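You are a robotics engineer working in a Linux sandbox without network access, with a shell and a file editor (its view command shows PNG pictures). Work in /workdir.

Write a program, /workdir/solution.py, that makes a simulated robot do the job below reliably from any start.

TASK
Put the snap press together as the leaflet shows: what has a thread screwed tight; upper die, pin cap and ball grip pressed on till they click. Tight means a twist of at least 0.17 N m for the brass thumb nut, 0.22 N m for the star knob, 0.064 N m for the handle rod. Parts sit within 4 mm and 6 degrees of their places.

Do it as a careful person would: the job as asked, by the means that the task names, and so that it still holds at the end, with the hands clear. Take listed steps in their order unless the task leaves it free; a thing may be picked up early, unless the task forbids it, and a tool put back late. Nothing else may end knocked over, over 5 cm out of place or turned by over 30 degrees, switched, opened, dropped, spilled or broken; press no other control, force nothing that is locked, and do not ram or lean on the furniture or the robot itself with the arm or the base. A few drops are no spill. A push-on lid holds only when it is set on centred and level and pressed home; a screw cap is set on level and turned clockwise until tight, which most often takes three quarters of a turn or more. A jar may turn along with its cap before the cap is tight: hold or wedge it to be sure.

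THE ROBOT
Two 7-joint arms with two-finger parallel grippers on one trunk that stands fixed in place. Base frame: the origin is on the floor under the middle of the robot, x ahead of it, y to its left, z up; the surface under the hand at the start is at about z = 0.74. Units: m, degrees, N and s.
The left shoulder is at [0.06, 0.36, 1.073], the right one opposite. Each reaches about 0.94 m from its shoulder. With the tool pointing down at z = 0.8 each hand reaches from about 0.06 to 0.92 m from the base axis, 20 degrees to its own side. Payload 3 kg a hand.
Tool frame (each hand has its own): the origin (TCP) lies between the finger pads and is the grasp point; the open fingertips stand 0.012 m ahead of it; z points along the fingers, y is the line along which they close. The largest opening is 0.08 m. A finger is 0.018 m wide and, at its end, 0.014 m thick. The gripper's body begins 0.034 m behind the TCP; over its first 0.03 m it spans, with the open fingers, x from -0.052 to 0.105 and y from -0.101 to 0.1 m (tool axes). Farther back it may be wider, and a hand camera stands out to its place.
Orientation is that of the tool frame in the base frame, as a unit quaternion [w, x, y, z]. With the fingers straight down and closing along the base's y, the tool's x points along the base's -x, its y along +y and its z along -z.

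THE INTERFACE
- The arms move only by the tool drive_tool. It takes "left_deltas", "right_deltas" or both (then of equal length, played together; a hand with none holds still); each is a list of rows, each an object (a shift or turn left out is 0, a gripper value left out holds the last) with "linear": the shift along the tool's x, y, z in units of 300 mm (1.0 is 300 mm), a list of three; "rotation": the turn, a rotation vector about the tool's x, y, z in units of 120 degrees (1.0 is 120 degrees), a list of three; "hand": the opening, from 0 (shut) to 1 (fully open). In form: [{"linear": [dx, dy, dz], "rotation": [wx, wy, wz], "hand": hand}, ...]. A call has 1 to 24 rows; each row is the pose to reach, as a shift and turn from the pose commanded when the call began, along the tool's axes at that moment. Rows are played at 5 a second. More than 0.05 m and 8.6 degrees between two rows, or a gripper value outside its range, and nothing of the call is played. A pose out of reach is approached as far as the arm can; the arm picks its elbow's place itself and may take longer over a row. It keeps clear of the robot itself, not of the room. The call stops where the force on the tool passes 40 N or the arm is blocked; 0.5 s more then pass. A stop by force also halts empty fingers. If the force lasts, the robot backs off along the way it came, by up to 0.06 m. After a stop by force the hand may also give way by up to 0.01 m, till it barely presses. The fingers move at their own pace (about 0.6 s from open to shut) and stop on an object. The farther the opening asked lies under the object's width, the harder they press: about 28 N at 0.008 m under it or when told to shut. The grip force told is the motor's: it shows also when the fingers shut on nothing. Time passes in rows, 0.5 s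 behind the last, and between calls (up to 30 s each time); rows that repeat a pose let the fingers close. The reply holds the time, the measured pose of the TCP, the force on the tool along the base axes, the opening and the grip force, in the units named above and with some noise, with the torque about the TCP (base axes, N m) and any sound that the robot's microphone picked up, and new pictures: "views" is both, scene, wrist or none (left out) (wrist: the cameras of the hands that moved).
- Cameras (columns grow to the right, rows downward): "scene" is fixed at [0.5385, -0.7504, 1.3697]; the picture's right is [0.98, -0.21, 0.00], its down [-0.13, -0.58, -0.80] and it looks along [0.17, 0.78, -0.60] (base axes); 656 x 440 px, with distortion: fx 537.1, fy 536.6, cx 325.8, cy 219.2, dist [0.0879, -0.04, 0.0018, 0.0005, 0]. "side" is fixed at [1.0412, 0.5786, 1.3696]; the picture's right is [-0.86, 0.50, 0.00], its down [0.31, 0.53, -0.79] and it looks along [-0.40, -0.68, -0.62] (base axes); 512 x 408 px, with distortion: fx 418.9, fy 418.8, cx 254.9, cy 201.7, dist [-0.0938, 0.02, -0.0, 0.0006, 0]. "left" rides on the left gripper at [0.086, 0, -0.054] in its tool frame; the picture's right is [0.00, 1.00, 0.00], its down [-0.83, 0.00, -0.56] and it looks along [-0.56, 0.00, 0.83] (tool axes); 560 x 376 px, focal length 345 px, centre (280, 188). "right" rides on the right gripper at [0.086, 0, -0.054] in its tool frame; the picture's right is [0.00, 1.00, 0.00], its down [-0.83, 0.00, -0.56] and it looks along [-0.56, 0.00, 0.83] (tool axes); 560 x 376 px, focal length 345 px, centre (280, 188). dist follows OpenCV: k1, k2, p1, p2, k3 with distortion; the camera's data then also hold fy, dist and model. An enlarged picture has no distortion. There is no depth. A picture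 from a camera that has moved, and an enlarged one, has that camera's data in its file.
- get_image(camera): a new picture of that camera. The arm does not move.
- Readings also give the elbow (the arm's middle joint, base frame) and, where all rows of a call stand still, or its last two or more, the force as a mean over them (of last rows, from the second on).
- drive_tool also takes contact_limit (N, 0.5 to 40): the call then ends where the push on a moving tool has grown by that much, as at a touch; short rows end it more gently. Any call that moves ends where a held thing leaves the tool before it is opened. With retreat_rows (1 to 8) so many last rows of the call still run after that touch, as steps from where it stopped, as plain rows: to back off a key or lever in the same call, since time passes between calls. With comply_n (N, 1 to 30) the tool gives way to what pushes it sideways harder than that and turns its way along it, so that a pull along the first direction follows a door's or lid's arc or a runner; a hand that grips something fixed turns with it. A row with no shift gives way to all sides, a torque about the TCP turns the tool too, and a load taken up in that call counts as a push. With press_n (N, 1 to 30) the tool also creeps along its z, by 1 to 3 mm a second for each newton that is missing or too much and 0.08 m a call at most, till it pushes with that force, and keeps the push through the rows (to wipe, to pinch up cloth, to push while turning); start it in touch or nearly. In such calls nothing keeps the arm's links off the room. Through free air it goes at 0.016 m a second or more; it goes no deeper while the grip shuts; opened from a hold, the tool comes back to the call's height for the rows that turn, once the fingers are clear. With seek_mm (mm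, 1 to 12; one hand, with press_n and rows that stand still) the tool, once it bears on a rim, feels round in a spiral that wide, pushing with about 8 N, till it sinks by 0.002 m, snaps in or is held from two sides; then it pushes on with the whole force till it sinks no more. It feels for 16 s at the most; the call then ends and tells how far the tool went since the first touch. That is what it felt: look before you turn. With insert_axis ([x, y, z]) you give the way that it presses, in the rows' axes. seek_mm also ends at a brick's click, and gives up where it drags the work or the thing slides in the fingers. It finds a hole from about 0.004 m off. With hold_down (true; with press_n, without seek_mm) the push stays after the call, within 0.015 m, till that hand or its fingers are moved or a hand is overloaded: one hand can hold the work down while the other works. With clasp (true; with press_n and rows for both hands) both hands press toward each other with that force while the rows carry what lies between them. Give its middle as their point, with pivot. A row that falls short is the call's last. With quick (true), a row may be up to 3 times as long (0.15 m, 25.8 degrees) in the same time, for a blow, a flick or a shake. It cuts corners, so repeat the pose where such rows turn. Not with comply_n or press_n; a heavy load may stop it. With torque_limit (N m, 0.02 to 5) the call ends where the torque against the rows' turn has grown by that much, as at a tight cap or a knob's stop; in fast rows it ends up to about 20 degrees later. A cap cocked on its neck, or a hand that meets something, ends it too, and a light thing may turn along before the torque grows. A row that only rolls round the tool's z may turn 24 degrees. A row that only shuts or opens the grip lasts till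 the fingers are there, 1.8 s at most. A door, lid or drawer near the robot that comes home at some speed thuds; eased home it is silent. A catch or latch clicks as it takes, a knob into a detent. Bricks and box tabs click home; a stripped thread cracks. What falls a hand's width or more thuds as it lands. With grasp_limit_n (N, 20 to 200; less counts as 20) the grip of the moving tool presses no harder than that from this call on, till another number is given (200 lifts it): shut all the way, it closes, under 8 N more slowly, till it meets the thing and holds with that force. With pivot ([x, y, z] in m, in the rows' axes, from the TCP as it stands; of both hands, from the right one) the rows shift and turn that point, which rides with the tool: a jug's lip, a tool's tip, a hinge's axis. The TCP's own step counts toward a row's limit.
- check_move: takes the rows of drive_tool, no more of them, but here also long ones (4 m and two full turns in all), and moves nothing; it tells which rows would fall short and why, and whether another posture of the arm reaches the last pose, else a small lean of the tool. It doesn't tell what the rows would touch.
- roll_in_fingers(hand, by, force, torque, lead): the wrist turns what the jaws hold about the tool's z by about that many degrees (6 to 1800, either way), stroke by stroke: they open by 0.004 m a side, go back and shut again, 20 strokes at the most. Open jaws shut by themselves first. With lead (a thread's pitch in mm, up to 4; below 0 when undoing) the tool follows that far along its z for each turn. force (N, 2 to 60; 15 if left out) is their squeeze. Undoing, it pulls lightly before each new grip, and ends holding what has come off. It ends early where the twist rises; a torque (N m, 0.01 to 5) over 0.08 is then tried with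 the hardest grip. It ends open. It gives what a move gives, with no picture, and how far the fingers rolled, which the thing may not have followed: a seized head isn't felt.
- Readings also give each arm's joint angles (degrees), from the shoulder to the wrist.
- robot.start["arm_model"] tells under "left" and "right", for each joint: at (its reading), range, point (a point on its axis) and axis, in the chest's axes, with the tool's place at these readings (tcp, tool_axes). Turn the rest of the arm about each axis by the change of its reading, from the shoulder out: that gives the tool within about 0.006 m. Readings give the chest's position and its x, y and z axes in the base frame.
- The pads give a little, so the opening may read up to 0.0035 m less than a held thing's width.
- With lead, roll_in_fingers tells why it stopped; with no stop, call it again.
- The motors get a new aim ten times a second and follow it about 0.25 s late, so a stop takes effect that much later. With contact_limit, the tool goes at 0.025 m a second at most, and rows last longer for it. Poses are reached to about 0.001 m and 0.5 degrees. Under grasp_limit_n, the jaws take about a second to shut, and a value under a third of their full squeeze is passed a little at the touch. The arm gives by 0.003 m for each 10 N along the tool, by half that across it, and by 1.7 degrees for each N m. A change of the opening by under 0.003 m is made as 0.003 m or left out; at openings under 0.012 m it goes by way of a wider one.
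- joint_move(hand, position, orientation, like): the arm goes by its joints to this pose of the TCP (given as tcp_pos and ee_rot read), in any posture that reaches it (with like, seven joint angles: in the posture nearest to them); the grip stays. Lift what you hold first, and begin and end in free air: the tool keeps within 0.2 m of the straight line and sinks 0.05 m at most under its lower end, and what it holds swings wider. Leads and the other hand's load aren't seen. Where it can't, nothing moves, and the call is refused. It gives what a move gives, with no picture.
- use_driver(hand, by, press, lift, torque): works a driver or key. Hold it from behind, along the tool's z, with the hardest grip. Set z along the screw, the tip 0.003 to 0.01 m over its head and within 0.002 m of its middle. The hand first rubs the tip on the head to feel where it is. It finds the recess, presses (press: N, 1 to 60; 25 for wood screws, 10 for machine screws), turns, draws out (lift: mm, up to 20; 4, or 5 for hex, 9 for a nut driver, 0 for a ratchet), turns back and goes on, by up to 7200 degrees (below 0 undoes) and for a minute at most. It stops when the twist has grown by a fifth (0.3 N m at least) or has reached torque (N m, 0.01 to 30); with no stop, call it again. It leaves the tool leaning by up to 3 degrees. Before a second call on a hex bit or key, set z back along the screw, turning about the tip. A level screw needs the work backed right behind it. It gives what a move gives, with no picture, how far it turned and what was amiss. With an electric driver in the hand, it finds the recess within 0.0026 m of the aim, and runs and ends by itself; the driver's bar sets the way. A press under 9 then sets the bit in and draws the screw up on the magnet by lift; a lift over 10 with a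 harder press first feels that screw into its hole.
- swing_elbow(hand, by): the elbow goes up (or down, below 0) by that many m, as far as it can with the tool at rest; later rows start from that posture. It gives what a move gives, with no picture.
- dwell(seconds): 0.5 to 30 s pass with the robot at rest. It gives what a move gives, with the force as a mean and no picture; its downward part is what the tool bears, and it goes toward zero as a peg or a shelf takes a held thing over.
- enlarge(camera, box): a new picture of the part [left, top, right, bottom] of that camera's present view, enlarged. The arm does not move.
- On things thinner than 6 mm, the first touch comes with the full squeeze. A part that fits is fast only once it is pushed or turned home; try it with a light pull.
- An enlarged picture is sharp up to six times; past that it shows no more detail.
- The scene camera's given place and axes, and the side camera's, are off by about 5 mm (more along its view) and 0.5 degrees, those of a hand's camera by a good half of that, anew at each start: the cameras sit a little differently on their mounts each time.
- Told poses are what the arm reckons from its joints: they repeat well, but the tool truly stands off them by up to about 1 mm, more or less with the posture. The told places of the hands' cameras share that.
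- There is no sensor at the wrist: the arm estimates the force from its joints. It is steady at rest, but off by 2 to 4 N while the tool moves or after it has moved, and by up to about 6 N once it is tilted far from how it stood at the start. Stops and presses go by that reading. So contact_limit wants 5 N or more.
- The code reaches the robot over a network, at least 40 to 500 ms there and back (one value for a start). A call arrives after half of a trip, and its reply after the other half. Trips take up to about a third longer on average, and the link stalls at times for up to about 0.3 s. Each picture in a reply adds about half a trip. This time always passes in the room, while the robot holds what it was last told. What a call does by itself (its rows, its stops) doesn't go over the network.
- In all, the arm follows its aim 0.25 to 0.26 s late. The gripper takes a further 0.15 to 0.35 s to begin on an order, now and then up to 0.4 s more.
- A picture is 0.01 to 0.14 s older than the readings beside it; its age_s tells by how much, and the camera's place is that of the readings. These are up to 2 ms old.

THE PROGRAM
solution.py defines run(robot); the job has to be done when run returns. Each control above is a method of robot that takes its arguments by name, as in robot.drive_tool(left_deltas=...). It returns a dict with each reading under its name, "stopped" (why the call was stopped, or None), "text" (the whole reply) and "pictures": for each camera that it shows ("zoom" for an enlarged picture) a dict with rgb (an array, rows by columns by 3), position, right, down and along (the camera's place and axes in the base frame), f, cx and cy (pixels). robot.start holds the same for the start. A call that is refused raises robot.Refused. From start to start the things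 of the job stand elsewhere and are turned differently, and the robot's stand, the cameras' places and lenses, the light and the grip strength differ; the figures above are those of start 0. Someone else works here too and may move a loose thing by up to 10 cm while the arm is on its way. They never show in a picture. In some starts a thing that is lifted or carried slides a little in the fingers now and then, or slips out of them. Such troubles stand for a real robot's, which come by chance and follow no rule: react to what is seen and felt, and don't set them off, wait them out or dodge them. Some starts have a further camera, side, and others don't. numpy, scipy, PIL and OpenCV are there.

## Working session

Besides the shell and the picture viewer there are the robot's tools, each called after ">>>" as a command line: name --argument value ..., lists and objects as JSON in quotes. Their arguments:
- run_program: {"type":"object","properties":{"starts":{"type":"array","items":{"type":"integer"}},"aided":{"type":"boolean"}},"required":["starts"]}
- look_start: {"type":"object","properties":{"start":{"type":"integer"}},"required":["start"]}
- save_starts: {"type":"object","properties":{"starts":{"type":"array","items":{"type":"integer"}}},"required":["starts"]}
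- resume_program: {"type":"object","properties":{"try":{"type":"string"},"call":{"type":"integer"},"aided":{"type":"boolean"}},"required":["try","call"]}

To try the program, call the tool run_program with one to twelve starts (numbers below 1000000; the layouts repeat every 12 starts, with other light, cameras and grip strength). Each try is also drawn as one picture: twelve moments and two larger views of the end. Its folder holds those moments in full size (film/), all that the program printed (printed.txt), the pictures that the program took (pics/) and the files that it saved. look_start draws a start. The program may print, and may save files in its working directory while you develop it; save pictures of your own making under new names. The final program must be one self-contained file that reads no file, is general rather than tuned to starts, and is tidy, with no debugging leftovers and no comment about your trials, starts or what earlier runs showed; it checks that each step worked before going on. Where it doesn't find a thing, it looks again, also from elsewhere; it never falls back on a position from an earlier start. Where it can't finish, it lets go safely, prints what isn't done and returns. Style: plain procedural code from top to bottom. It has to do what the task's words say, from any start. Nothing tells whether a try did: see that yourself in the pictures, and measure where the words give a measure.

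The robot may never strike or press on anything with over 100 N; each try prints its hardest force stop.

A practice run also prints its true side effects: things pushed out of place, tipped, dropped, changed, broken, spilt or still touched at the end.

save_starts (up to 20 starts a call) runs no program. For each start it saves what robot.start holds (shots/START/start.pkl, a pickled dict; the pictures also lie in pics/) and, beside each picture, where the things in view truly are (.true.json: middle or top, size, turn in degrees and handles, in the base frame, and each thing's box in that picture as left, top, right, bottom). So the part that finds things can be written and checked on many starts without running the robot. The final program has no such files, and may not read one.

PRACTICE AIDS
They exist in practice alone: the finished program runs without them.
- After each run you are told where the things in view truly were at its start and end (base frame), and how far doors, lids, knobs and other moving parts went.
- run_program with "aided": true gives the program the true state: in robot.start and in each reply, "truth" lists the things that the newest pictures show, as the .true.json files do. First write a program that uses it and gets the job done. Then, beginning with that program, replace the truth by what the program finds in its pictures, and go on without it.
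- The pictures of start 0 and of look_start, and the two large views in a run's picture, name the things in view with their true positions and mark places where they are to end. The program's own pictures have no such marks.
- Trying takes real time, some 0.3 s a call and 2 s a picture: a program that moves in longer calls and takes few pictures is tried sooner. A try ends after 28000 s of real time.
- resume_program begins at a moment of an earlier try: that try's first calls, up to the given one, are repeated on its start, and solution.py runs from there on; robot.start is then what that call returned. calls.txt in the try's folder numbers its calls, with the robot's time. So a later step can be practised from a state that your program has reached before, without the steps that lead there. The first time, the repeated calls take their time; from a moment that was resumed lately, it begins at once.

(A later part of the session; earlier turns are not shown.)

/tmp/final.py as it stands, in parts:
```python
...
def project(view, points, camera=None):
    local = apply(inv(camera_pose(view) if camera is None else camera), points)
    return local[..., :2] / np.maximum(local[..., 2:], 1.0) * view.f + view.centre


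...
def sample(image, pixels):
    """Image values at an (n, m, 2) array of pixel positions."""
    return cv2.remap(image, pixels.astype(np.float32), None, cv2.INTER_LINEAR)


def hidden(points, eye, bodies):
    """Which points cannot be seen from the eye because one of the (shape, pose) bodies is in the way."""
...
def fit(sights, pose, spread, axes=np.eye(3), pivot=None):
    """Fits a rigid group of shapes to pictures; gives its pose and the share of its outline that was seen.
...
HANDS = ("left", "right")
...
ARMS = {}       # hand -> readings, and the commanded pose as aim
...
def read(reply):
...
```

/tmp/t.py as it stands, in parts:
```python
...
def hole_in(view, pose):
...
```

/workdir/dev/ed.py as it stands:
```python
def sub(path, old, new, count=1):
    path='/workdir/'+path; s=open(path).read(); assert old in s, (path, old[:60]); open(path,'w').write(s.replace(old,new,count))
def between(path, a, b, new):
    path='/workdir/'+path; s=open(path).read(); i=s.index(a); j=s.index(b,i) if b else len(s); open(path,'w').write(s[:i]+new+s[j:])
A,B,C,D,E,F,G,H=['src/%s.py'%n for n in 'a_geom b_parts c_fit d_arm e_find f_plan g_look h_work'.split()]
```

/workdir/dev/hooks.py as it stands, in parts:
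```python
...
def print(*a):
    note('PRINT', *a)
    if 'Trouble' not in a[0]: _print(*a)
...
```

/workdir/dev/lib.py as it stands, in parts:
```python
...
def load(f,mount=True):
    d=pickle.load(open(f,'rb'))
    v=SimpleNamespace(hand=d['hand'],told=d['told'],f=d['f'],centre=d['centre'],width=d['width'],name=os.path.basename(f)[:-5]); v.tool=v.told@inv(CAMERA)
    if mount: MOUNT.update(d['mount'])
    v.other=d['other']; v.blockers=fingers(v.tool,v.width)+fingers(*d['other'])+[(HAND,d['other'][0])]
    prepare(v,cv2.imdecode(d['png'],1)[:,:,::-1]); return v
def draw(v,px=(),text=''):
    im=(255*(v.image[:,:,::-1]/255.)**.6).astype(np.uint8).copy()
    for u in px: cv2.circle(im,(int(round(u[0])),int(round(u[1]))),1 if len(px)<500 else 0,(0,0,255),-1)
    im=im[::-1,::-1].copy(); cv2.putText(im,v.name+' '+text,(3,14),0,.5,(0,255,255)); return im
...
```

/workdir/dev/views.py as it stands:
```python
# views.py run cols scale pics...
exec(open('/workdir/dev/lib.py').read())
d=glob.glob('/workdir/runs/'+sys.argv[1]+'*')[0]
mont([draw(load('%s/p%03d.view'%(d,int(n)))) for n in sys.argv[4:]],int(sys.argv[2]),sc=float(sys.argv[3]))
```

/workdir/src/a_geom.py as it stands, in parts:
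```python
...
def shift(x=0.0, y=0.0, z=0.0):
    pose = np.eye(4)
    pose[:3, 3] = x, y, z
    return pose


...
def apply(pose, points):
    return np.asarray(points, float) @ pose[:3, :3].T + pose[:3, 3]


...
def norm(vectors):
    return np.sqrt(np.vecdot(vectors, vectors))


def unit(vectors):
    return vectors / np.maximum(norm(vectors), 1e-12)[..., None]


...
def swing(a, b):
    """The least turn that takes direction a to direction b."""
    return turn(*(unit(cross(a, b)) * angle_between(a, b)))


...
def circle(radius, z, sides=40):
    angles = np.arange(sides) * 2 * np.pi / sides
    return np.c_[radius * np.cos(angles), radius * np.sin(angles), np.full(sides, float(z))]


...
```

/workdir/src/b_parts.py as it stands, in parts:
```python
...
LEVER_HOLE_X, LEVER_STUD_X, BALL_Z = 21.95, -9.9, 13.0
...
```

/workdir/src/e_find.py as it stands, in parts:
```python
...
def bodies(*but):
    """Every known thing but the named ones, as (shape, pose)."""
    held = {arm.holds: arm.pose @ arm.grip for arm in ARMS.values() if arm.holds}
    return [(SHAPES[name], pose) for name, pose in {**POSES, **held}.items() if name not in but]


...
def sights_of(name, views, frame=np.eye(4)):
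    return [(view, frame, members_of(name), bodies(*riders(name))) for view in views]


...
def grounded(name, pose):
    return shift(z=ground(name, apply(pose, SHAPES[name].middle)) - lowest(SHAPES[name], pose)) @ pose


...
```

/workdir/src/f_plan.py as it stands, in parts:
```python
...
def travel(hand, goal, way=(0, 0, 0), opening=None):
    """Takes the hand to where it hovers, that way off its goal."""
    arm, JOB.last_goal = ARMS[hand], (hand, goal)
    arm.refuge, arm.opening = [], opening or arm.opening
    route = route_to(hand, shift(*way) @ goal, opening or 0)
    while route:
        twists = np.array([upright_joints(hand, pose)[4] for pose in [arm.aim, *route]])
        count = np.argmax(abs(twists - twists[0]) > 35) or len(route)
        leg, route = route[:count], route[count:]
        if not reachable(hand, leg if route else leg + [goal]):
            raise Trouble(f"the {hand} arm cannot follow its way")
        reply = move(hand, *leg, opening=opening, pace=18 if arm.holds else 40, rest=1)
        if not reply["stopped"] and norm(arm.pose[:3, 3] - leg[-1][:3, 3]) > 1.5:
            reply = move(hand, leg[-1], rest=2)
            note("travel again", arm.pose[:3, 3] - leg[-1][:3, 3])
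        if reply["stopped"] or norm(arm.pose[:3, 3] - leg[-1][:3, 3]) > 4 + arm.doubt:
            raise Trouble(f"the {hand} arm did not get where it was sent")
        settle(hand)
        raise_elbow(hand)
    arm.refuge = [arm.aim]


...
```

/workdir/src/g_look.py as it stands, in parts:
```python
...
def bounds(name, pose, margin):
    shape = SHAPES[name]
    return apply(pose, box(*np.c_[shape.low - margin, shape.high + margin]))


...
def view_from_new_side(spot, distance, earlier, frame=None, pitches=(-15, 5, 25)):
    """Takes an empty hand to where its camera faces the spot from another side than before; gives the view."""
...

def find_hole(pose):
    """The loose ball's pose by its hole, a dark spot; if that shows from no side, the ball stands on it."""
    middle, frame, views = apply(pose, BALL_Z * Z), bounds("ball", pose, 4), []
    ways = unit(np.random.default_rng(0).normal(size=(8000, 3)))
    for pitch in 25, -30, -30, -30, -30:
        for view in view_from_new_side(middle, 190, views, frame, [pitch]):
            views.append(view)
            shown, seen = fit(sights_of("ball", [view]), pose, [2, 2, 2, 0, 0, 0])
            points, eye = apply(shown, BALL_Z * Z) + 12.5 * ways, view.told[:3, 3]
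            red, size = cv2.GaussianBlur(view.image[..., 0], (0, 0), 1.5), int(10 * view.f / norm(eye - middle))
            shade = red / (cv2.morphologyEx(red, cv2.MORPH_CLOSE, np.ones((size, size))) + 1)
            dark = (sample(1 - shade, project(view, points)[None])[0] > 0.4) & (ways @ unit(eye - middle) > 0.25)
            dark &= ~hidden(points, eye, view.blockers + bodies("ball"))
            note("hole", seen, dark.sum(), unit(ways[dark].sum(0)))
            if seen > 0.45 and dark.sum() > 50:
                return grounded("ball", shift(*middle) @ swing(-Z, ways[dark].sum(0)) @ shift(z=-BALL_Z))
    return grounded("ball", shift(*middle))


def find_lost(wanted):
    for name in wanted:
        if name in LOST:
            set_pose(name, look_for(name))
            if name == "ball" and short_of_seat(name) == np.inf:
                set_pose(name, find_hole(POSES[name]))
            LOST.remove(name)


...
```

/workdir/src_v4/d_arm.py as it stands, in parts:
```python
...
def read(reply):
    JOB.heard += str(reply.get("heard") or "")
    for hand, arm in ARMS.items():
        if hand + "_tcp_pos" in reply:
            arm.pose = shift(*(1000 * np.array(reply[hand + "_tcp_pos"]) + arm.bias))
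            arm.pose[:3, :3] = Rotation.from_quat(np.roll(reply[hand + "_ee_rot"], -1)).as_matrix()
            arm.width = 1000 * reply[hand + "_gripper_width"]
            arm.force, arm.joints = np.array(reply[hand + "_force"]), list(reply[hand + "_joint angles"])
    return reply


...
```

View /workdir/pics/m1.png

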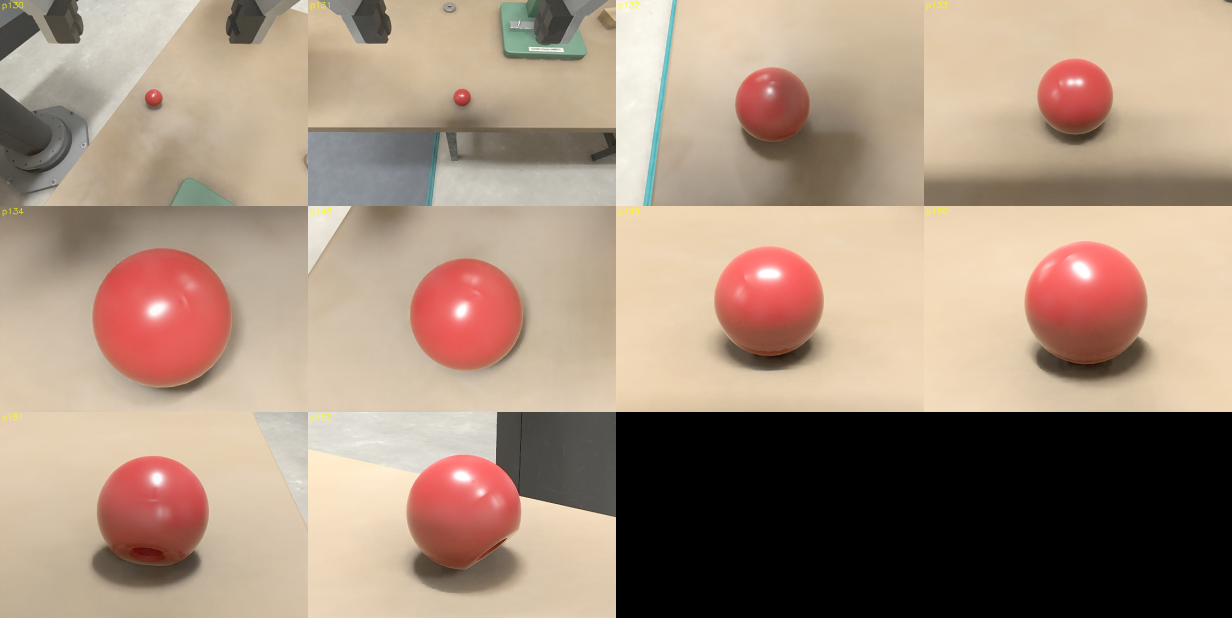

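```bash
cd /workdir && grep " pic " runs/043_start7/log.txt | awk -F'|' '$1>=463 && $1<=486' | tr '\n' ' '; n=$(grep " pic " runs/043_start7/log.txt | awk -F'[| ]' '$1>=463 && $1<=486 {print substr($4,2)+0}' | tr '\n' ' '); python3 dev/views.py 043_start7 3 0.7 $n 164 165 166; cat dev/ball.py | head -60; grep -n '"ball"' src/b_parts.py; grep -n "BALL_Z" src/b_parts.py
```

```text
465|707 pic p073 right 472|713 pic p074 right 485|727 pic p075 right 
def work(robot):
    wake(robot); first_look()
    rng=np.random.default_rng(int(POSES['base'][0,3]*10))
    POSES['rod']=examine('rod',[POSES['rod']],False); JOB.in_rack.remove('rod')
    SEATS['rod']=('base',inv(POSES['base'])@POSES['rod'],10); FITTED.append('rod')
    global carriers_of
    carriers_of=lambda name:['rod']
    for k in range(4):
        for count in range(4):
            try:
                find_lost(['ball'])
                hand=fetch('ball',count==2)
                if k:
                    home,way=line_up(hand); slide_home(hand,home,way,end=6,slack=8); note('BALL IN',k,count)
                    withdraw(hand,30*Z,pace=4)
                break
            except Trouble as t:
                note('TROUBLE',t); back_out()
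        hand=holder_of('ball')
        if hand and k<3:
            spot=free_spots('ball',[POSES['rod'][:2,3]])[0]
            goal=shift(max(spot[0,3],620),spot[1,3],740+rng.uniform(45,60))@turn(z=rng.uniform(-20,20))@turn(y=rng.uniform(35,50))@DOWN
            try: travel(hand,goal)
            except Trouble as t: note('setup',t); travel(hand,shift(620,430*SIDE[hand],800)@turn(y=40)@DOWN)
            forget_load(hand); set_opening(hand,50); withdraw(hand,60*Z); LOST.add('ball')
79:    "ball": turned("red", lathe(*[(15.87 * np.cos(a), BALL_Z + 15.87 * np.sin(a))
94:          "ram": (86.3, 180), "pin": (84.8, 180), "ball": (0, 90, 180), "rod": (0, 90), "spring": (0, 90),
9:LEVER_HOLE_X, LEVER_STUD_X, BALL_Z = 21.95, -9.9, 13.0
79:    "ball": turned("red", lathe(*[(15.87 * np.cos(a), BALL_Z + 15.87 * np.sin(a))
```

View /workdir/pics/m1.png

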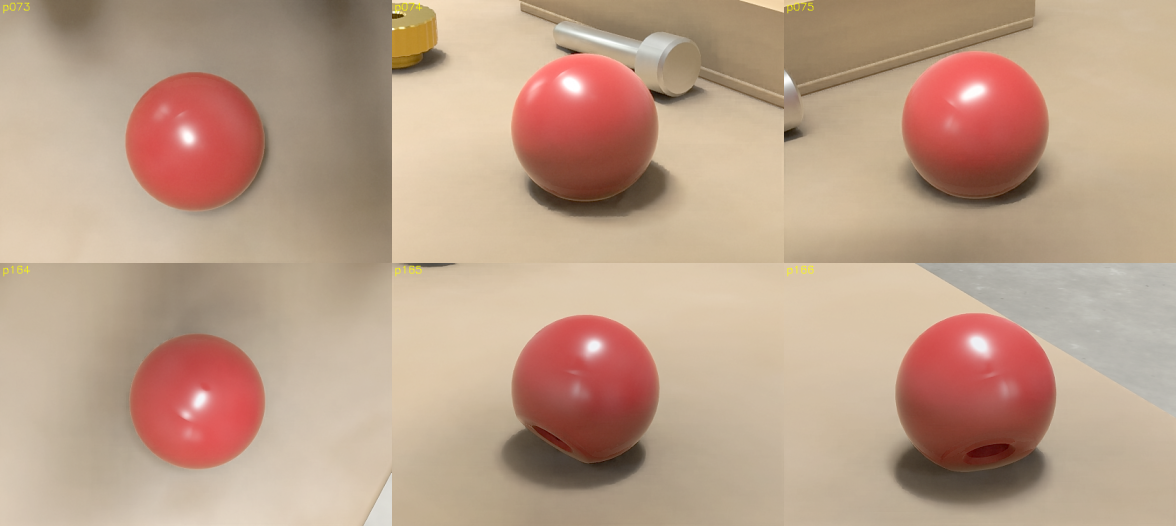

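```bash
cd /workdir && cat dev/lib.py | cut -c1-220; grep -n "def sample" -A6 src/*.py; grep -n "def circle" -A5 src/a_geom.py; grep -n "def swing" -A8 src/a_geom.py;  grep -n "def apply" -A4 src/a_geom.py; grep -n "def project" -A5 src/*.py; sed -n 79,81p src/b_parts.py; grep -c " hole " runs/0[34]*/log.txt | grep -v ":0"
```

```text
import glob,os,sys,pickle,time
for _f in sorted(glob.glob('/workdir/src/*.py')): exec(compile(open(_f).read(),_f,'exec'))
np.set_printoptions(precision=2,suppress=True,linewidth=170)
MOUNT.update(left=np.eye(4),right=np.eye(4))
def six(T): return np.r_[T[:3,3],rotvec(T)]
def load(f,mount=True):
    d=pickle.load(open(f,'rb'))
    v=SimpleNamespace(hand=d['hand'],told=d['told'],f=d['f'],centre=d['centre'],width=d['width'],name=os.path.basename(f)[:-5]); v.tool=v.told@inv(CAMERA)
    if mount: MOUNT.update(d['mount'])
    v.other=d['other']; v.blockers=fingers(v.tool,v.width)+fingers(*d['other'])+[(HAND,d['other'][0])]
    prepare(v,cv2.imdecode(d['png'],1)[:,:,::-1]); return v
def draw(v,px=(),text=''):
    im=(255*(v.image[:,:,::-1]/255.)**.6).astype(np.uint8).copy()
    for u in px: cv2.circle(im,(int(round(u[0])),int(round(u[1]))),1 if len(px)<500 else 0,(0,0,255),-1)
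    im=im[::-1,::-1].copy(); cv2.putText(im,v.name+' '+text,(3,14),0,.5,(0,255,255)); return im
def mont(ims,cols,out='/workdir/pics/m1.png',sc=1):
    ims=[cv2.resize(i,(int(560*sc),int(376*sc)),interpolation=cv2.INTER_AREA) for i in ims]
    while len(ims)%cols: ims.append(ims[0]*0)
    cv2.imwrite(out,np.vstack([np.hstack(ims[i:i+cols]) for i in range(0,len(ims),cols)]))
def last(): return sorted(glob.glob('/workdir/runs/*'))[-1]
import json
TN={'press base':'base','die holder':'holder','cupped lower die':'lower die','cloth fence':'fence','square spacer':'spacer','press head':'head','clamp collar':'collar','return spring':'spring','press ram':'ram','lever bl
def truth(s):
    out={}
    for f in glob.glob('/workdir/shots/%d/pics/*.true.json'%(s%12)):
        for t in json.load(open(f))['things']:
            if t['name'] in TN: out[TN[t['name']],tuple(t['centre'])]=shift(t['centre'][0]*1000,t['centre'][1]*1000,t['foot_top_z'][0]*1000)@turn(z=t['yaw']+90)
    return [(k[0],v) for k,v in out.items()]
JOB.in_rack=list(RACKED); JOB.table=740.
src/c_fit.py:19:def sample(image, pixels):
src/c_fit.py-20-    """Image values at an (n, m, 2) array of pixel positions."""
src/c_fit.py-21-    return cv2.remap(image, pixels.astype(np.float32), None, cv2.INTER_LINEAR)
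src/c_fit.py-22-
src/c_fit.py-23-
src/c_fit.py-24-def hidden(points, eye, bodies):
src/c_fit.py-25-    """Which points cannot be seen from the eye because one of the (shape, pose) bodies is in the way."""
95:def circle(radius, z, sides=40):
96-    angles = np.arange(sides) * 2 * np.pi / sides
97-    return np.c_[radius * np.cos(angles), radius * np.sin(angles), np.full(sides, float(z))]
98-
99-
100-def square(half, z):
83:def swing(a, b):
84-    """The least turn that takes direction a to direction b."""
85-    return turn(*(unit(cross(a, b)) * angle_between(a, b)))
86-
87-
88-def blend(a, b, share):
89-    return placed(a @ turn(*(rotvec(inv(a) @ b) * share)), a[:3, 3] + (b[:3, 3] - a[:3, 3]) * share)
90-
91-
40:def apply(pose, points):
41-    return np.asarray(points, float) @ pose[:3, :3].T + pose[:3, 3]
42-
43-
44-def rotvec(pose):
src/c_fit.py:9:def project(view, points, camera=None):
src/c_fit.py-10-    local = apply(inv(camera_pose(view) if camera is None else camera), points)
src/c_fit.py-11-    return local[..., :2] / np.maximum(local[..., 2:], 1.0) * view.f + view.centre
src/c_fit.py-12-
src/c_fit.py-13-
src/c_fit.py-14-def in_frame(view, pixels, margin=3):
    "ball": turned("red", lathe(*[(15.87 * np.cos(a), BALL_Z + 15.87 * np.sin(a))
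                                  for a in np.radians(range(-55, 90, 8))]), below=5.2),
    "lower die": turned("black", peg(3.95, 0, 9, low_chamfer=1), peg(8.15, 9, 20.95)),
runs/041_start1/log.txt:19
runs/041_start3/log.txt:18
runs/041_start5/log.txt:5
runs/041_start8/log.txt:19
runs/042_start160/log.txt:5
runs/042_start162/log.txt:5
runs/043_start7/log.txt:16
```

```bash
cd /workdir && cat > dev/hole.py <<'EOF'
exec(open('/workdir/dev/lib.py').read())
note=lambda *a:None
rows=[];ims=[]
turns=np.array([swing(-Z,way)[:3,:3] for way in unit(np.random.default_rng(0).normal(size=(4000,3)))])
for d in sorted(glob.glob('runs/04[123]_*')):
    if not os.path.exists(d+'/fits.pkl'): continue
    old={int(l.split('|')[0]):l.split('hole')[1].strip() for l in open(d+'/log.txt') if ' hole ' in l and 'heard' not in l}
    for f in pickle.load(open(d+'/fits.pkl','rb')):
        if f['who']!='find_hole': continue
        v=load(d+'/'+f['sights'][0][0]+'.view'); shown,seen=f['result']
        middle=apply(shown,BALL_Z*Z); eye=v.told[:3,3]
        out=[]
        for ch in (0,1,'sum'):
            grey=cv2.GaussianBlur(v.image.sum(2) if ch=='sum' else v.image[...,ch],(0,0),1.5)
            inside,around=(sample(grey,project(v,middle+circle(r,-BALL_Z,12)@turns.transpose(0,2,1))) for r in (2.2,6.8))
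            c=(1-inside.mean(1)/(around.min(1)+1))*(-turns[:,:,2]@unit(eye-middle)>0.25)
            k=c.argmax(); out.append('%.2f %s'%(c[k],-turns[k,:,2]))
        print(d[5:],v.name,'|',old.get(f['call']),'|',*out)
        ims.append(draw(v,project(v,middle+circle(6.8,-BALL_Z,12)@turns[k].T),d[-2:]+' '+' '.join(o[:4] for o in out))[::-1,::-1])
pickle.dump(ims,open('/tmp/ims.pkl','wb'))
EOF
OMP_NUM_THREADS=1 python3 dev/hole.py | sed 's/  */ /g; s/_start/_/'
```

```text
041_1 p014 | 0.87 223 [0.64 0.25 0.73] | 0.52 [0.52 0.24 0.82] 0.84 [0.54 0.3 0.79] 0.60 [0.52 0.24 0.82]
041_1 p022 | 0.86 0 [0. 0. 0.] | -0.00 [ 0.74 0.54 -0.4 ] 0.17 [ 0.94 -0.08 0.32] -0.00 [ 0.74 0.54 -0.4 ]
041_1 p023 | 0.91 0 [0. 0. 0.] | -0.00 [ 0.74 0.54 -0.4 ] 0.10 [-0.83 -0.54 0.15] -0.00 [ 0.74 0.54 -0.4 ]
041_1 p024 | 0.83 2 [-0.64 -0.18 -0.74] | -0.00 [ 0.19 -0.2 0.96] 0.08 [-0.68 -0.27 -0.68] 0.03 [-0.62 -0.36 -0.69]
041_1 p025 | 0.89 0 [0. 0. 0.] | -0.00 [ 0.74 0.54 -0.4 ] 0.15 [ 0.38 -0.53 -0.76] -0.00 [ 0.74 0.54 -0.4 ]
041_1 p026 | 0.85 0 [0. 0. 0.] | -0.00 [ 0.74 0.54 -0.4 ] 0.08 [-0.15 -0.66 -0.73] 0.00 [-0.15 -0.66 -0.74]
041_1 p034 | 0.81 259 [-0.03 0.07 1. ] | 0.58 [-0.06 -0.02 1. ] 0.44 [-0.03 0.14 0.99] 0.51 [-0.03 0.14 0.99]
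041_1 p042 | 0.86 0 [0. 0. 0.] | -0.00 [ 0.74 0.54 -0.4 ] 0.18 [ 0.94 -0.08 0.32] -0.00 [ 0.74 0.54 -0.4 ]
041_1 p043 | 0.91 0 [0. 0. 0.] | -0.00 [ 0.74 0.54 -0.4 ] 0.08 [-0.84 -0.52 0.13] -0.00 [ 0.74 0.54 -0.4 ]
041_1 p044 | 0.83 4 [-0.65 -0.2 -0.74] | -0.00 [ 0.16 -0.82 0.55] 0.06 [-0.63 -0.32 -0.71] 0.03 [-0.63 -0.32 -0.71]
041_1 p045 | 0.88 0 [0. 0. 0.] | -0.00 [ 0.74 0.54 -0.4 ] 0.14 [ 0.38 -0.53 -0.76] -0.00 [ 0.74 0.54 -0.4 ]
041_1 p046 | 0.86 0 [0. 0. 0.] | -0.00 [ 0.74 0.54 -0.4 ] 0.08 [-0.12 -0.69 -0.71] -0.00 [ 0.74 0.54 -0.4 ]
041_1 p054 | 0.68 19 [-0.96 0.08 0.26] | 0.20 [-0.97 0.08 0.24] 0.41 [-0.98 0.01 0.19] 0.31 [-0.97 0.08 0.24]
041_1 p055 | 0.63 212 [-0.97 0.04 0.22] | 0.68 [-0.94 -0.03 0.33] 0.93 [-0.94 -0.03 0.33] 0.75 [-0.94 -0.03 0.33]
041_1 p063 | 0.86 0 [0. 0. 0.] | -0.00 [ 0.74 0.54 -0.4 ] 0.17 [ 0.94 -0.15 0.29] -0.00 [ 0.74 0.54 -0.4 ]
041_1 p064 | 0.91 0 [0. 0. 0.] | -0.00 [ 0.74 0.54 -0.4 ] 0.09 [ 0.92 -0.36 0.12] -0.00 [ 0.74 0.54 -0.4 ]
041_1 p065 | 0.84 7 [-0.63 -0.4 -0.66] | -0.00 [ 0.19 -0.2 0.96] 0.05 [-0.65 -0.09 -0.75] 0.02 [-0.62 -0.36 -0.69]
041_1 p066 | 0.90 0 [0. 0. 0.] | -0.00 [ 0.74 0.54 -0.4 ] 0.04 [ 0.98 -0.19 0.1 ] -0.00 [ 0.74 0.54 -0.4 ]
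041_1 p067 | 0.87 0 [0. 0. 0.] | -0.00 [ 0.74 0.54 -0.4 ] 0.07 [-0.15 -0.66 -0.74] -0.00 [ 0.74 0.54 -0.4 ]
041_3 p014 | 0.78 269 [-0.59 0.36 0.72] | 0.74 [-0.5 0.28 0.82] 0.95 [-0.57 0.26 0.78] 0.80 [-0.5 0.28 0.82]
041_3 p022 | 0.96 0 [0. 0. 0.] | -0.00 [ 0.74 0.54 -0.4 ] 0.18 [-0.77 -0.02 0.63] -0.00 [ 0.74 0.54 -0.4 ]
041_3 p023 | 0.92 0 [0. 0. 0.] | -0.00 [ 0.74 0.54 -0.4 ] -0.00 [ 0.74 0.54 -0.4 ] -0.00 [ 0.74 0.54 -0.4 ]
041_3 p024 | 0.90 0 [0. 0. 0.] | -0.00 [ 0.74 0.54 -0.4 ] 0.07 [-0.51 -0.45 -0.73] -0.00 [ 0.74 0.54 -0.4 ]
041_3 p025 | 0.92 0 [0. 0. 0.] | -0.00 [ 0.19 -0.2 0.96] 0.04 [-0.37 0.56 -0.74] -0.00 [ 0.19 -0.2 0.96]
041_3 p026 | 0.91 0 [0. 0. 0.] | -0.00 [ 0.74 0.54 -0.4 ] 0.16 [-0.8 -0.59 0.08] -0.00 [ 0.74 0.54 -0.4 ]
041_3 p034 | 0.75 200 [-0.05 0.03 1. ] | 0.52 [-0.14 0.02 0.99] 0.29 [0.03 0.1 0.99] 0.44 [-0.03 0.14 0.99]
041_3 p040 | 0.67 213 [-0.04 0.03 1. ] | 0.49 [-0.06 0.07 1. ] 0.23 [-0.01 0.17 0.99] 0.39 [-0.03 0.14 0.99]
041_3 p048 | 0.97 0 [0. 0. 0.] | -0.00 [ 0.74 0.54 -0.4 ] 0.18 [-0.77 -0.02 0.63] -0.00 [ 0.74 0.54 -0.4 ]
041_3 p049 | 0.91 0 [0. 0. 0.] | -0.00 [ 0.74 0.54 -0.4 ] 0.00 [ 0.51 -0.61 0.6 ] -0.00 [ 0.74 0.54 -0.4 ]
041_3 p050 | 0.91 0 [0. 0. 0.] | -0.00 [ 0.74 0.54 -0.4 ] 0.06 [-0.96 -0.26 0.05] -0.00 [ 0.74 0.54 -0.4 ]
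041_3 p051 | 0.92 0 [0. 0. 0.] | -0.00 [ 0.19 -0.2 0.96] 0.05 [-0.4 0.53 -0.74] -0.00 [ 0.19 -0.2 0.96]
041_3 p052 | 0.91 0 [0. 0. 0.] | -0.00 [ 0.74 0.54 -0.4 ] 0.16 [-0.82 -0.56 0.12] -0.00 [ 0.74 0.54 -0.4 ]
041_3 p060 | 0.64 0 [0. 0. 0.] | -0.00 [ 0.74 0.54 -0.4 ] 0.05 [-0.97 -0.11 0.24] -0.00 [ 0.74 0.54 -0.4 ]
041_3 p061 | 0.56 0 [0. 0. 0.] | -0.00 [ 0.74 0.54 -0.4 ] 0.16 [-0.43 -0.64 -0.64] -0.00 [ 0.74 0.54 -0.4 ]
041_3 p062 | 0.58 0 [0. 0. 0.] | -0.00 [ 0.74 0.54 -0.4 ] 0.15 [ 0.18 -0.87 0.46] -0.00 [ 0.74 0.54 -0.4 ]
041_3 p063 | 0.71 0 [0. 0. 0.] | -0.00 [ 0.19 -0.2 0.96] 0.25 [-0.21 0.84 -0.49] -0.00 [ 0.19 -0.2 0.96]
041_3 p064 | 0.44 0 [0. 0. 0.] | 0.02 [0.89 0.07 0.45] 0.14 [ 0.66 -0.27 0.7 ] 0.04 [ 0.7 -0.3 0.65]
041_5 p014 | 0.81 0 [0. 0. 0.] | -0.00 [ 0.74 0.54 -0.4 ] 0.09 [-0.8 -0.45 0.39] -0.00 [ 0.74 0.54 -0.4 ]
041_5 p015 | 0.70 13 [-0.95 -0.02 -0.32] | -0.00 [ 0.74 0.54 -0.4 ] 0.02 [-0.1 -0.71 -0.69] -0.00 [ 0.74 0.54 -0.4 ]
041_5 p016 | 0.64 0 [0. 0. 0.] | -0.00 [ 0.74 0.54 -0.4 ] 0.03 [ 0.38 -0.53 -0.76] -0.00 [ 0.74 0.54 -0.4 ]
041_5 p017 | 0.57 0 [0. 0. 0.] | -0.00 [-0.9 -0.44 0.03] 0.05 [ 0.66 -0.35 -0.67] -0.00 [-0.9 -0.44 0.03]
041_5 p018 | 0.81 78 [-0.8 0.02 -0.6 ] | 0.37 [-0.78 0.01 -0.63] 0.72 [-0.78 -0.04 -0.63] 0.57 [-0.78 0.01 -0.63]
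041_8 p014 | 0.66 159 [-0.17 0.05 0.98] | 0.45 [-0.22 0.03 0.97] 0.24 [-0.22 0.03 0.97] 0.41 [-0.22 0.03 0.97]
041_8 p024 | 0.91 224 [0.65 0.23 0.73] | 0.53 [0.52 0.24 0.82] 0.85 [0.53 0.21 0.82] 0.61 [0.52 0.24 0.82]
041_8 p032 | 0.97 0 [0. 0. 0.] | -0.00 [ 0.74 0.54 -0.4 ] 0.11 [-0.9 -0.24 0.37] -0.00 [ 0.74 0.54 -0.4 ]
041_8 p033 | 0.90 0 [0. 0. 0.] | -0.00 [ 0.74 0.54 -0.4 ] 0.11 [ 0.19 -0.67 -0.72] -0.00 [ 0.74 0.54 -0.4 ]
041_8 p034 | 0.89 0 [0. 0. 0.] | -0.00 [ 0.74 0.54 -0.4 ] 0.01 [0.97 0.19 0.15] -0.00 [ 0.74 0.54 -0.4 ]
041_8 p035 | 0.89 10 [-0.66 -0.2 -0.72] | -0.00 [ 0.16 -0.82 0.55] 0.10 [-0.69 -0.24 -0.68] 0.04 [-0.63 -0.32 -0.71]
041_8 p036 | 0.88 0 [0. 0. 0.] | -0.00 [ 0.19 -0.2 0.96] 0.11 [ 0.12 0.75 -0.65] -0.00 [ 0.19 -0.2 0.96]
041_8 p042 | 0.92 221 [-0.05 0.02 1. ] | 0.59 [-0.07 -0.1 0.99] 0.38 [-0.06 0.07 1. ] 0.51 [-0.06 0.07 1. ]
041_8 p050 | 0.98 0 [0. 0. 0.] | -0.00 [ 0.74 0.54 -0.4 ] 0.12 [-0.91 -0.27 0.32] -0.00 [ 0.74 0.54 -0.4 ]
041_8 p051 | 0.92 0 [0. 0. 0.] | -0.00 [ 0.74 0.54 -0.4 ] 0.02 [-0.76 -0.65 -0.02] -0.00 [ 0.74 0.54 -0.4 ]
041_8 p052 | 0.89 0 [0. 0. 0.] | -0.00 [ 0.74 0.54 -0.4 ] 0.01 [0.97 0.19 0.15] -0.00 [ 0.74 0.54 -0.4 ]
041_8 p053 | 0.90 8 [-0.64 -0.31 -0.7 ] | -0.00 [ 0.19 -0.2 0.96] 0.09 [-0.68 -0.27 -0.68] 0.02 [-0.63 -0.32 -0.71]
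041_8 p054 | 0.88 0 [0. 0. 0.] | -0.00 [ 0.19 -0.2 0.96] 0.09 [ 0.08 0.75 -0.66] -0.00 [ 0.19 -0.2 0.96]
041_8 p062 | 0.85 237 [-0.04 0.03 1. ] | 0.61 [-0.13 -0.04 0.99] 0.50 [-0.02 0.11 0.99] 0.55 [-0.02 0.11 0.99]
041_8 p070 | 0.98 0 [0. 0. 0.] | -0.00 [ 0.74 0.54 -0.4 ] 0.12 [-0.9 -0.24 0.37] -0.00 [ 0.74 0.54 -0.4 ]
041_8 p071 | 0.91 0 [0. 0. 0.] | -0.00 [ 0.74 0.54 -0.4 ] 0.08 [ 0.26 -0.64 -0.73] -0.00 [ 0.74 0.54 -0.4 ]
041_8 p072 | 0.90 0 [0. 0. 0.] | -0.00 [ 0.74 0.54 -0.4 ] 0.01 [0.98 0.15 0.13] -0.00 [ 0.74 0.54 -0.4 ]
041_8 p073 | 0.90 21 [-0.65 -0.3 -0.7 ] | -0.00 [ 0.16 -0.82 0.55] 0.11 [-0.65 -0.2 -0.73] 0.02 [-0.65 -0.2 -0.73]
041_8 p074 | 0.88 0 [0. 0. 0.] | -0.00 [ 0.19 -0.2 0.96] 0.10 [ 0.18 0.74 -0.64] -0.00 [ 0.19 -0.2 0.96]
042_160 p102 | 0.71 0 [0. 0. 0.] | -0.00 [ 0.74 0.54 -0.4 ] 0.13 [ 0.04 -0.48 0.87] -0.00 [ 0.74 0.54 -0.4 ]
042_160 p103 | 0.81 0 [0. 0. 0.] | -0.00 [ 0.74 0.54 -0.4 ] 0.06 [-0.35 -0.73 0.59] -0.00 [ 0.74 0.54 -0.4 ]
042_160 p104 | 0.83 0 [0. 0. 0.] | -0.00 [ 0.74 0.54 -0.4 ] 0.06 [ 0.39 -0.54 -0.75] -0.00 [ 0.74 0.54 -0.4 ]
042_160 p105 | 0.72 44 [-0.67 -0.33 -0.66] | -0.00 [ 0.19 -0.2 0.96] 0.12 [-0.82 -0.48 -0.31] 0.07 [-0.73 -0.5 -0.47]
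042_160 p106 | 0.82 0 [0. 0. 0.] | -0.00 [ 0.74 0.54 -0.4 ] 0.03 [ 0.04 -0.81 0.59] -0.00 [ 0.74 0.54 -0.4 ]
042_162 p114 | 0.82 0 [0. 0. 0.] | -0.00 [ 0.74 0.54 -0.4 ] 0.08 [ 0.82 -0.23 0.52] -0.00 [ 0.74 0.54 -0.4 ]
042_162 p115 | 0.77 0 [0. 0. 0.] | -0.00 [ 0.74 0.54 -0.4 ] 0.14 [-0.02 -0.73 -0.69] -0.00 [ 0.74 0.54 -0.4 ]
042_162 p116 | 0.86 0 [0. 0. 0.] | -0.00 [ 0.19 -0.2 0.96] 0.16 [-0.87 0.11 -0.49] -0.00 [ 0.19 -0.2 0.96]
042_162 p117 | 0.75 0 [0. 0. 0.] | -0.00 [ 0.74 0.54 -0.4 ] 0.17 [-0.48 -0.62 -0.62] 0.01 [-0.44 -0.58 -0.69]
042_162 p118 | 0.85 0 [0. 0. 0.] | -0.00 [ 0.74 0.54 -0.4 ] 0.18 [ 0.26 -0.64 -0.73] -0.00 [ 0.74 0.54 -0.4 ]
043_7 p073 | 0.88 0 [0. 0. 0.] | -0.00 [ 0.74 0.54 -0.4 ] 0.09 [-0.68 0.3 0.67] -0.00 [ 0.74 0.54 -0.4 ]
043_7 p074 | 0.82 0 [0. 0. 0.] | -0.00 [ 0.74 0.54 -0.4 ] -0.00 [ 0.74 0.54 -0.4 ] -0.00 [ 0.74 0.54 -0.4 ]
043_7 p075 | 0.85 75 [-0.71 0.2 -0.67] | 0.04 [-0.69 0.08 -0.72] 0.15 [-0.85 0.39 -0.35] 0.08 [-0.68 0.19 -0.71]
043_7 p134 | 0.78 0 [0. 0. 0.] | -0.00 [ 0.74 0.54 -0.4 ] 0.08 [-0.64 0.55 0.53] -0.00 [ 0.74 0.54 -0.4 ]
043_7 p135 | 0.85 0 [0. 0. 0.] | 0.00 [0.15 0.08 0.99] 0.10 [-0.98 -0.15 -0.11] -0.00 [ 0.16 -0.82 0.55]
043_7 p136 | 0.91 0 [0. 0. 0.] | -0.00 [ 0.74 0.54 -0.4 ] 0.05 [-0.9 -0.42 0.13] -0.00 [ 0.74 0.54 -0.4 ]
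043_7 p137 | 0.51 0 [0. 0. 0.] | 0.04 [ 0.05 0.81 -0.59] 0.73 [ 0.09 0.84 -0.54] 0.33 [ 0.05 0.81 -0.59]
043_7 p138 | 0.47 0 [0. 0. 0.] | -0.00 [ 0.16 -0.82 0.55] 0.04 [-0.32 0.92 0.23] -0.00 [ 0.16 -0.82 0.55]
043_7 p148 | 0.76 0 [0. 0. 0.] | -0.00 [ 0.74 0.54 -0.4 ] 0.14 [-0.83 -0.28 0.49] -0.00 [ 0.74 0.54 -0.4 ]
043_7 p149 | 0.87 0 [0. 0. 0.] | 0.00 [-0.14 0.02 0.99] 0.10 [-0.98 -0.15 -0.11] -0.00 [ 0.16 -0.82 0.55]
043_7 p150 | 0.91 0 [0. 0. 0.] | 0.01 [-0.21 0.13 0.97] 0.03 [-0.9 -0.42 0.13] -0.00 [ 0.74 0.54 -0.4 ]
043_7 p151 | 0.53 3 [ 0.07 0.84 -0.54] | 0.07 [ 0.05 0.81 -0.59] 0.74 [ 0.09 0.84 -0.54] 0.33 [ 0.05 0.81 -0.59]
043_7 p152 | 0.47 0 [0. 0. 0.] | -0.00 [ 0.16 -0.82 0.55] 0.04 [-0.27 0.96 0.11] -0.00 [ 0.16 -0.82 0.55]
043_7 p164 | 0.99 0 [0. 0. 0.] | -0.00 [ 0.74 0.54 -0.4 ] 0.10 [ 0.33 -0.44 0.84] -0.00 [ 0.74 0.54 -0.4 ]
043_7 p165 | 0.80 2 [ 0.11 0.77 -0.63] | -0.00 [ 0.19 -0.2 0.96] 0.33 [ 0.1 0.75 -0.65] 0.15 [ 0.1 0.75 -0.65]
043_7 p166 | 0.86 105 [ 0.18 0.76 -0.63] | 0.19 [ 0.25 0.77 -0.58] 0.73 [ 0.25 0.77 -0.58] 0.40 [ 0.24 0.78 -0.58]
```

```bash
cd /workdir && cat > /tmp/e2.py <<'EOF'
exec(open('dev/ed.py').read())
between(G,'def find_hole(pose):','def find_lost','''def hole_in(view, middle):
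    """The direction in which the ball shows a spot that is darker than all round it, or None."""
    turns, eye = Rotation.random(8000, 0).as_matrix(), view.told[:3, 3]
    turns = turns[(turns[:, 2] @ unit(eye - middle) > 0.25)
                  & ~hidden(middle + BALL_Z * turns[:, 2], eye, view.blockers + bodies("ball"))]
    grey = cv2.GaussianBlur(view.image.sum(2), (0, 0), 1.5)
    spot, ring = (sample(grey, project(view, middle + circle(radius, BALL_Z, 12) @ turns)) for radius in (2.2, 6.8))
    darkness = 1 - spot.mean(1) / (ring.min(1) + 1)
    note("hole", darkness.max(), unit(np.maximum(darkness - 0.12, 0) @ turns[:, 2]))
    return np.maximum(darkness - 0.12, 0) @ turns[:, 2] if darkness.max() > 0.18 else None


def find_hole(pose):
    """The loose ball's pose by its hole; if that shows from no side, the ball stands on it."""
    middle, frame, views = apply(pose, BALL_Z * Z), bounds("ball", pose, 4), []
    for pitch in 25, -30, -30, -30, -30, -30:
        for view in view_from_new_side(middle, 190, views, frame, [pitch]):
            views.append(view)
            shown, seen = fit(sights_of("ball", [view]), pose, [2, 2, 2, 0, 0, 0])
            way = hole_in(view, apply(shown, BALL_Z * Z)) if seen > 0.4 else None
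            if way is not None:
                return grounded("ball", shift(*middle) @ swing(-Z, way) @ shift(z=-BALL_Z))
    return grounded("ball", shift(*middle))


''')
sub(D,'''    for hand, arm in ARMS.items():
        if arm.holds and (arm.width''','''    for hand, arm in ARMS.items():
        if reply["stopped"] and hand not in poses and norm((arm.pose - arm.aim)[:3, 3]) > 2.5:      # it gave way
            arm.aim, arm.doubt = arm.pose, 5.0
        if arm.holds and (arm.width''')
sub(F,'''> 4 + arm.doubt:
            raise Trouble''','''> 4 + arm.doubt:
            arm.aim, arm.doubt = arm.pose, 5.0
            raise Trouble''')
EOF
python3 /tmp/e2.py; cat > dev/hole.py <<'EOF'
exec(open('/workdir/dev/lib.py').read())
note=lambda *a:None
ARMS.update({h:SimpleNamespace(holds=None) for h in HANDS})
for d in sorted(glob.glob('runs/04[123]_*')):
    if not os.path.exists(d+'/fits.pkl'): continue
    old={int(l.split('|')[0]):l.split('hole')[1].strip() for l in open(d+'/log.txt') if ' hole ' in l and 'heard' not in l}
    for f in pickle.load(open(d+'/fits.pkl','rb')):
        if f['who']!='find_hole': continue
        v=load(d+'/'+f['sights'][0][0]+'.view'); shown,seen=f['result']
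        w=hole_in(v,apply(shown,BALL_Z*Z))
        if w is not None: print(d[5:],v.name,'|',old.get(f['call']),'|',unit(w))
EOF
OMP_NUM_THREADS=1 python3 dev/hole.py; python3 -c "import scipy; print(scipy.__version__)"; cat dev/rand.py | cut -c1-240
```

```text
041_start1 p014 | 0.87 223 [0.64 0.25 0.73] | [0.55 0.19 0.81]
041_start1 p034 | 0.81 259 [-0.03  0.07  1.  ] | [-0.01  0.06  1.  ]
041_start1 p054 | 0.68 19 [-0.96  0.08  0.26] | [-0.96  0.1   0.26]
041_start1 p055 | 0.63 212 [-0.97  0.04  0.22] | [-0.96 -0.07  0.28]
041_start3 p014 | 0.78 269 [-0.59  0.36  0.72] | [-0.53  0.29  0.8 ]
041_start3 p034 | 0.75 200 [-0.05  0.03  1.  ] | [-0.    0.07  1.  ]
041_start3 p040 | 0.67 213 [-0.04  0.03  1.  ] | [-0.    0.09  1.  ]
041_start5 p018 | 0.81 78 [-0.8   0.02 -0.6 ] | [-0.81  0.04 -0.58]
041_start8 p014 | 0.66 159 [-0.17  0.05  0.98] | [-0.18  0.08  0.98]
041_start8 p024 | 0.91 224 [0.65 0.23 0.73] | [0.56 0.18 0.81]
041_start8 p042 | 0.92 221 [-0.05  0.02  1.  ] | [-0.05  0.05  1.  ]
041_start8 p062 | 0.85 237 [-0.04  0.03  1.  ] | [-0.02  0.03  1.  ]
043_start7 p137 | 0.51 0 [0. 0. 0.] | [ 0.13  0.81 -0.58]
043_start7 p151 | 0.53 3 [ 0.07  0.84 -0.54] | [ 0.13  0.81 -0.57]
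043_start7 p165 | 0.80 2 [ 0.11  0.77 -0.63] | [ 0.2   0.79 -0.58]
043_start7 p166 | 0.86 105 [ 0.18  0.76 -0.63] | [ 0.23  0.78 -0.58]
1.16.1
# rand.py from to : planner coverage on random layouts ; rand.py tip from to : coverage of tipped parts
import sys; ARGS=sys.argv[1:]; sys.argv=['x']; MAIN=__name__=='__main__'; __name__='x'
exec(open('/workdir/dev/plan.py').read())
OBS={}
for s in range(12):
    world(s)
    for n,P in POSES.items():
        if n not in RACKED: OBS.setdefault(n,[]).append([*P[:2,3],wrap(yaw_of(P@inv(LAID_OUT[n])))])
OBS={n:np.array(v) for n,v in OBS.items() if len(v)==12}
COMMON=np.mean([v[:,:2]-v[:,:2].mean(0) for v in OBS.values()],0)
def random_world(seed):
    rng=np.random.default_rng(seed); world(0); POSES.clear(); JOB.in_rack[:]=list(RACKED)
    c=np.r_[COMMON[rng.integers(12)]+rng.normal(size=2)*5,0]
    POSES['leaflet']=shift(rng.uniform(940,1010)+c[0],rng.uniform(-300,-130)+c[1],740)@turn(z=rng.uniform(-14,14))
    for n in ['base','rack','head','fence']+[n for n in OBS if n not in LARGE]+['ball']:
        if n=='ball': m,sd=np.array([730,-200,0]),np.array([55,50,0])
        else: v=OBS[n]-np.c_[COMMON,np.zeros(12)]; m,sd=v.mean(0),v.std(0)
        for k in range(2000):
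            x,y,a=m+c+sd*rng.uniform(-1.8,1.8,3)*(1+k/500)
            P=shift(x,y,740)@turn(z=a)@LAID_OUT[n]
            if x>555 and np.hypot(x-60,abs(y)-360)<895 and gap([(SHAPES[n],P)],bodies(),16)>=16: break
        set_pose(n,P) if n=='rack' else POSES.update({n:P})
def show(ch): return '>'.join('%s%d%s'%(h[0],g.lean,'' if g.firm else '*') if h else 'T' for h,g in ch)
OUT=[]
def carry(name,stages):
    if stages and stages[-1][0] is None: POSES[name]=stages[-1][1]; OUT.append('aside:'+name)
def draw_clear(name):
    h,t,pull=plan_drag(name); POSES[name]=shift(*pull)@POSES[name]; OUT.append('drag:%s%s'%(name,pull[:2].round()))
def seat(n):
    POSES[n]=seat_of(n,False)[0]; FITTED.append(n)
    if n in JOB.in_rack: JOB.in_rack.remove(n)
def whole(only=None):
    OUT.clear()
    for n in SEATS:
        t=time.time()
        while n=='spacer' and min(norm((apply(POSES['base'],COLUMN_X*X)-a.shoulder)[:2]) for a in ARMS.values())>833:
            b=POSES['base']; h,tool,pull=plan_pull(); OUT.append('pull'+h[0])
            for m in loose_parts():
                if gap([(SHAPES["base"], shift(*pull) @ b)], [(SHAPES[m], POSES[m])], 4) < 4: set_aside(m,[b[:2,3]])
            set_pose('base',shift(*(0.8*pull))@b@turn(z=6*SIDE[h]))
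        if n in POSES and (not only or n in only):
            p=POSES[n][:2,3].round()
            try: fetch(n,False)
            except Trouble as e: OUT.append('FAIL %s %s'%(e,p))
            if time.time()-t>25: OUT.append('%s t%.0f'%(n,time.time()-t))
        seat(n)
    return OUT
if MAIN and ARGS[0]!='tip':
    for seed in range(int(ARGS[0]),int(ARGS[1])):
        random_world(seed); print(seed,POSES['base'][:2,3].round(),whole(ARGS[2].split(',') if len(ARGS)>2 else None),flush=True)
elif MAIN:
    for seed in range(int(ARGS[1]),int(ARGS[2])):
        random_world(seed); rng=np.random.default_rng(seed)
        for n in SEATS:
            if n in JOB.in_rack: JOB.in_rack.remove(n)
            a,b=POSES[n][:3,3],seat_of(n)[0][:3,3]
            for tip,rest in zip(TIPPED.get(n,[0]),rests(n)):
                if len(ARGS)>3 and n not in ARGS[3].split(','): continue
                for k in range(500):
                    p=a+(b-a)*rng.uniform()+rng.normal(size=3)*50
                    P=grounded(n,shift(*p)@turn(z=rng.uniform(0,360))@rest)
                    if 540<p[0]<860 and gap([(SHAPES[n],shift(z=2)@P)],bodies(n),1.5)>=1.5: break
                POSES[n]=P; t=time.time(); ch=plan_carry(n)
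                print(seed,n,'|',tip,'|','NONE' if ch is None else show(ch),'|',P[:3,3].round(),'gap %.0f t%.0f'%(gap([(SHAPES[n],P)],bodies(n),99),time.time()-t),flush=True)
            seat(n)
```

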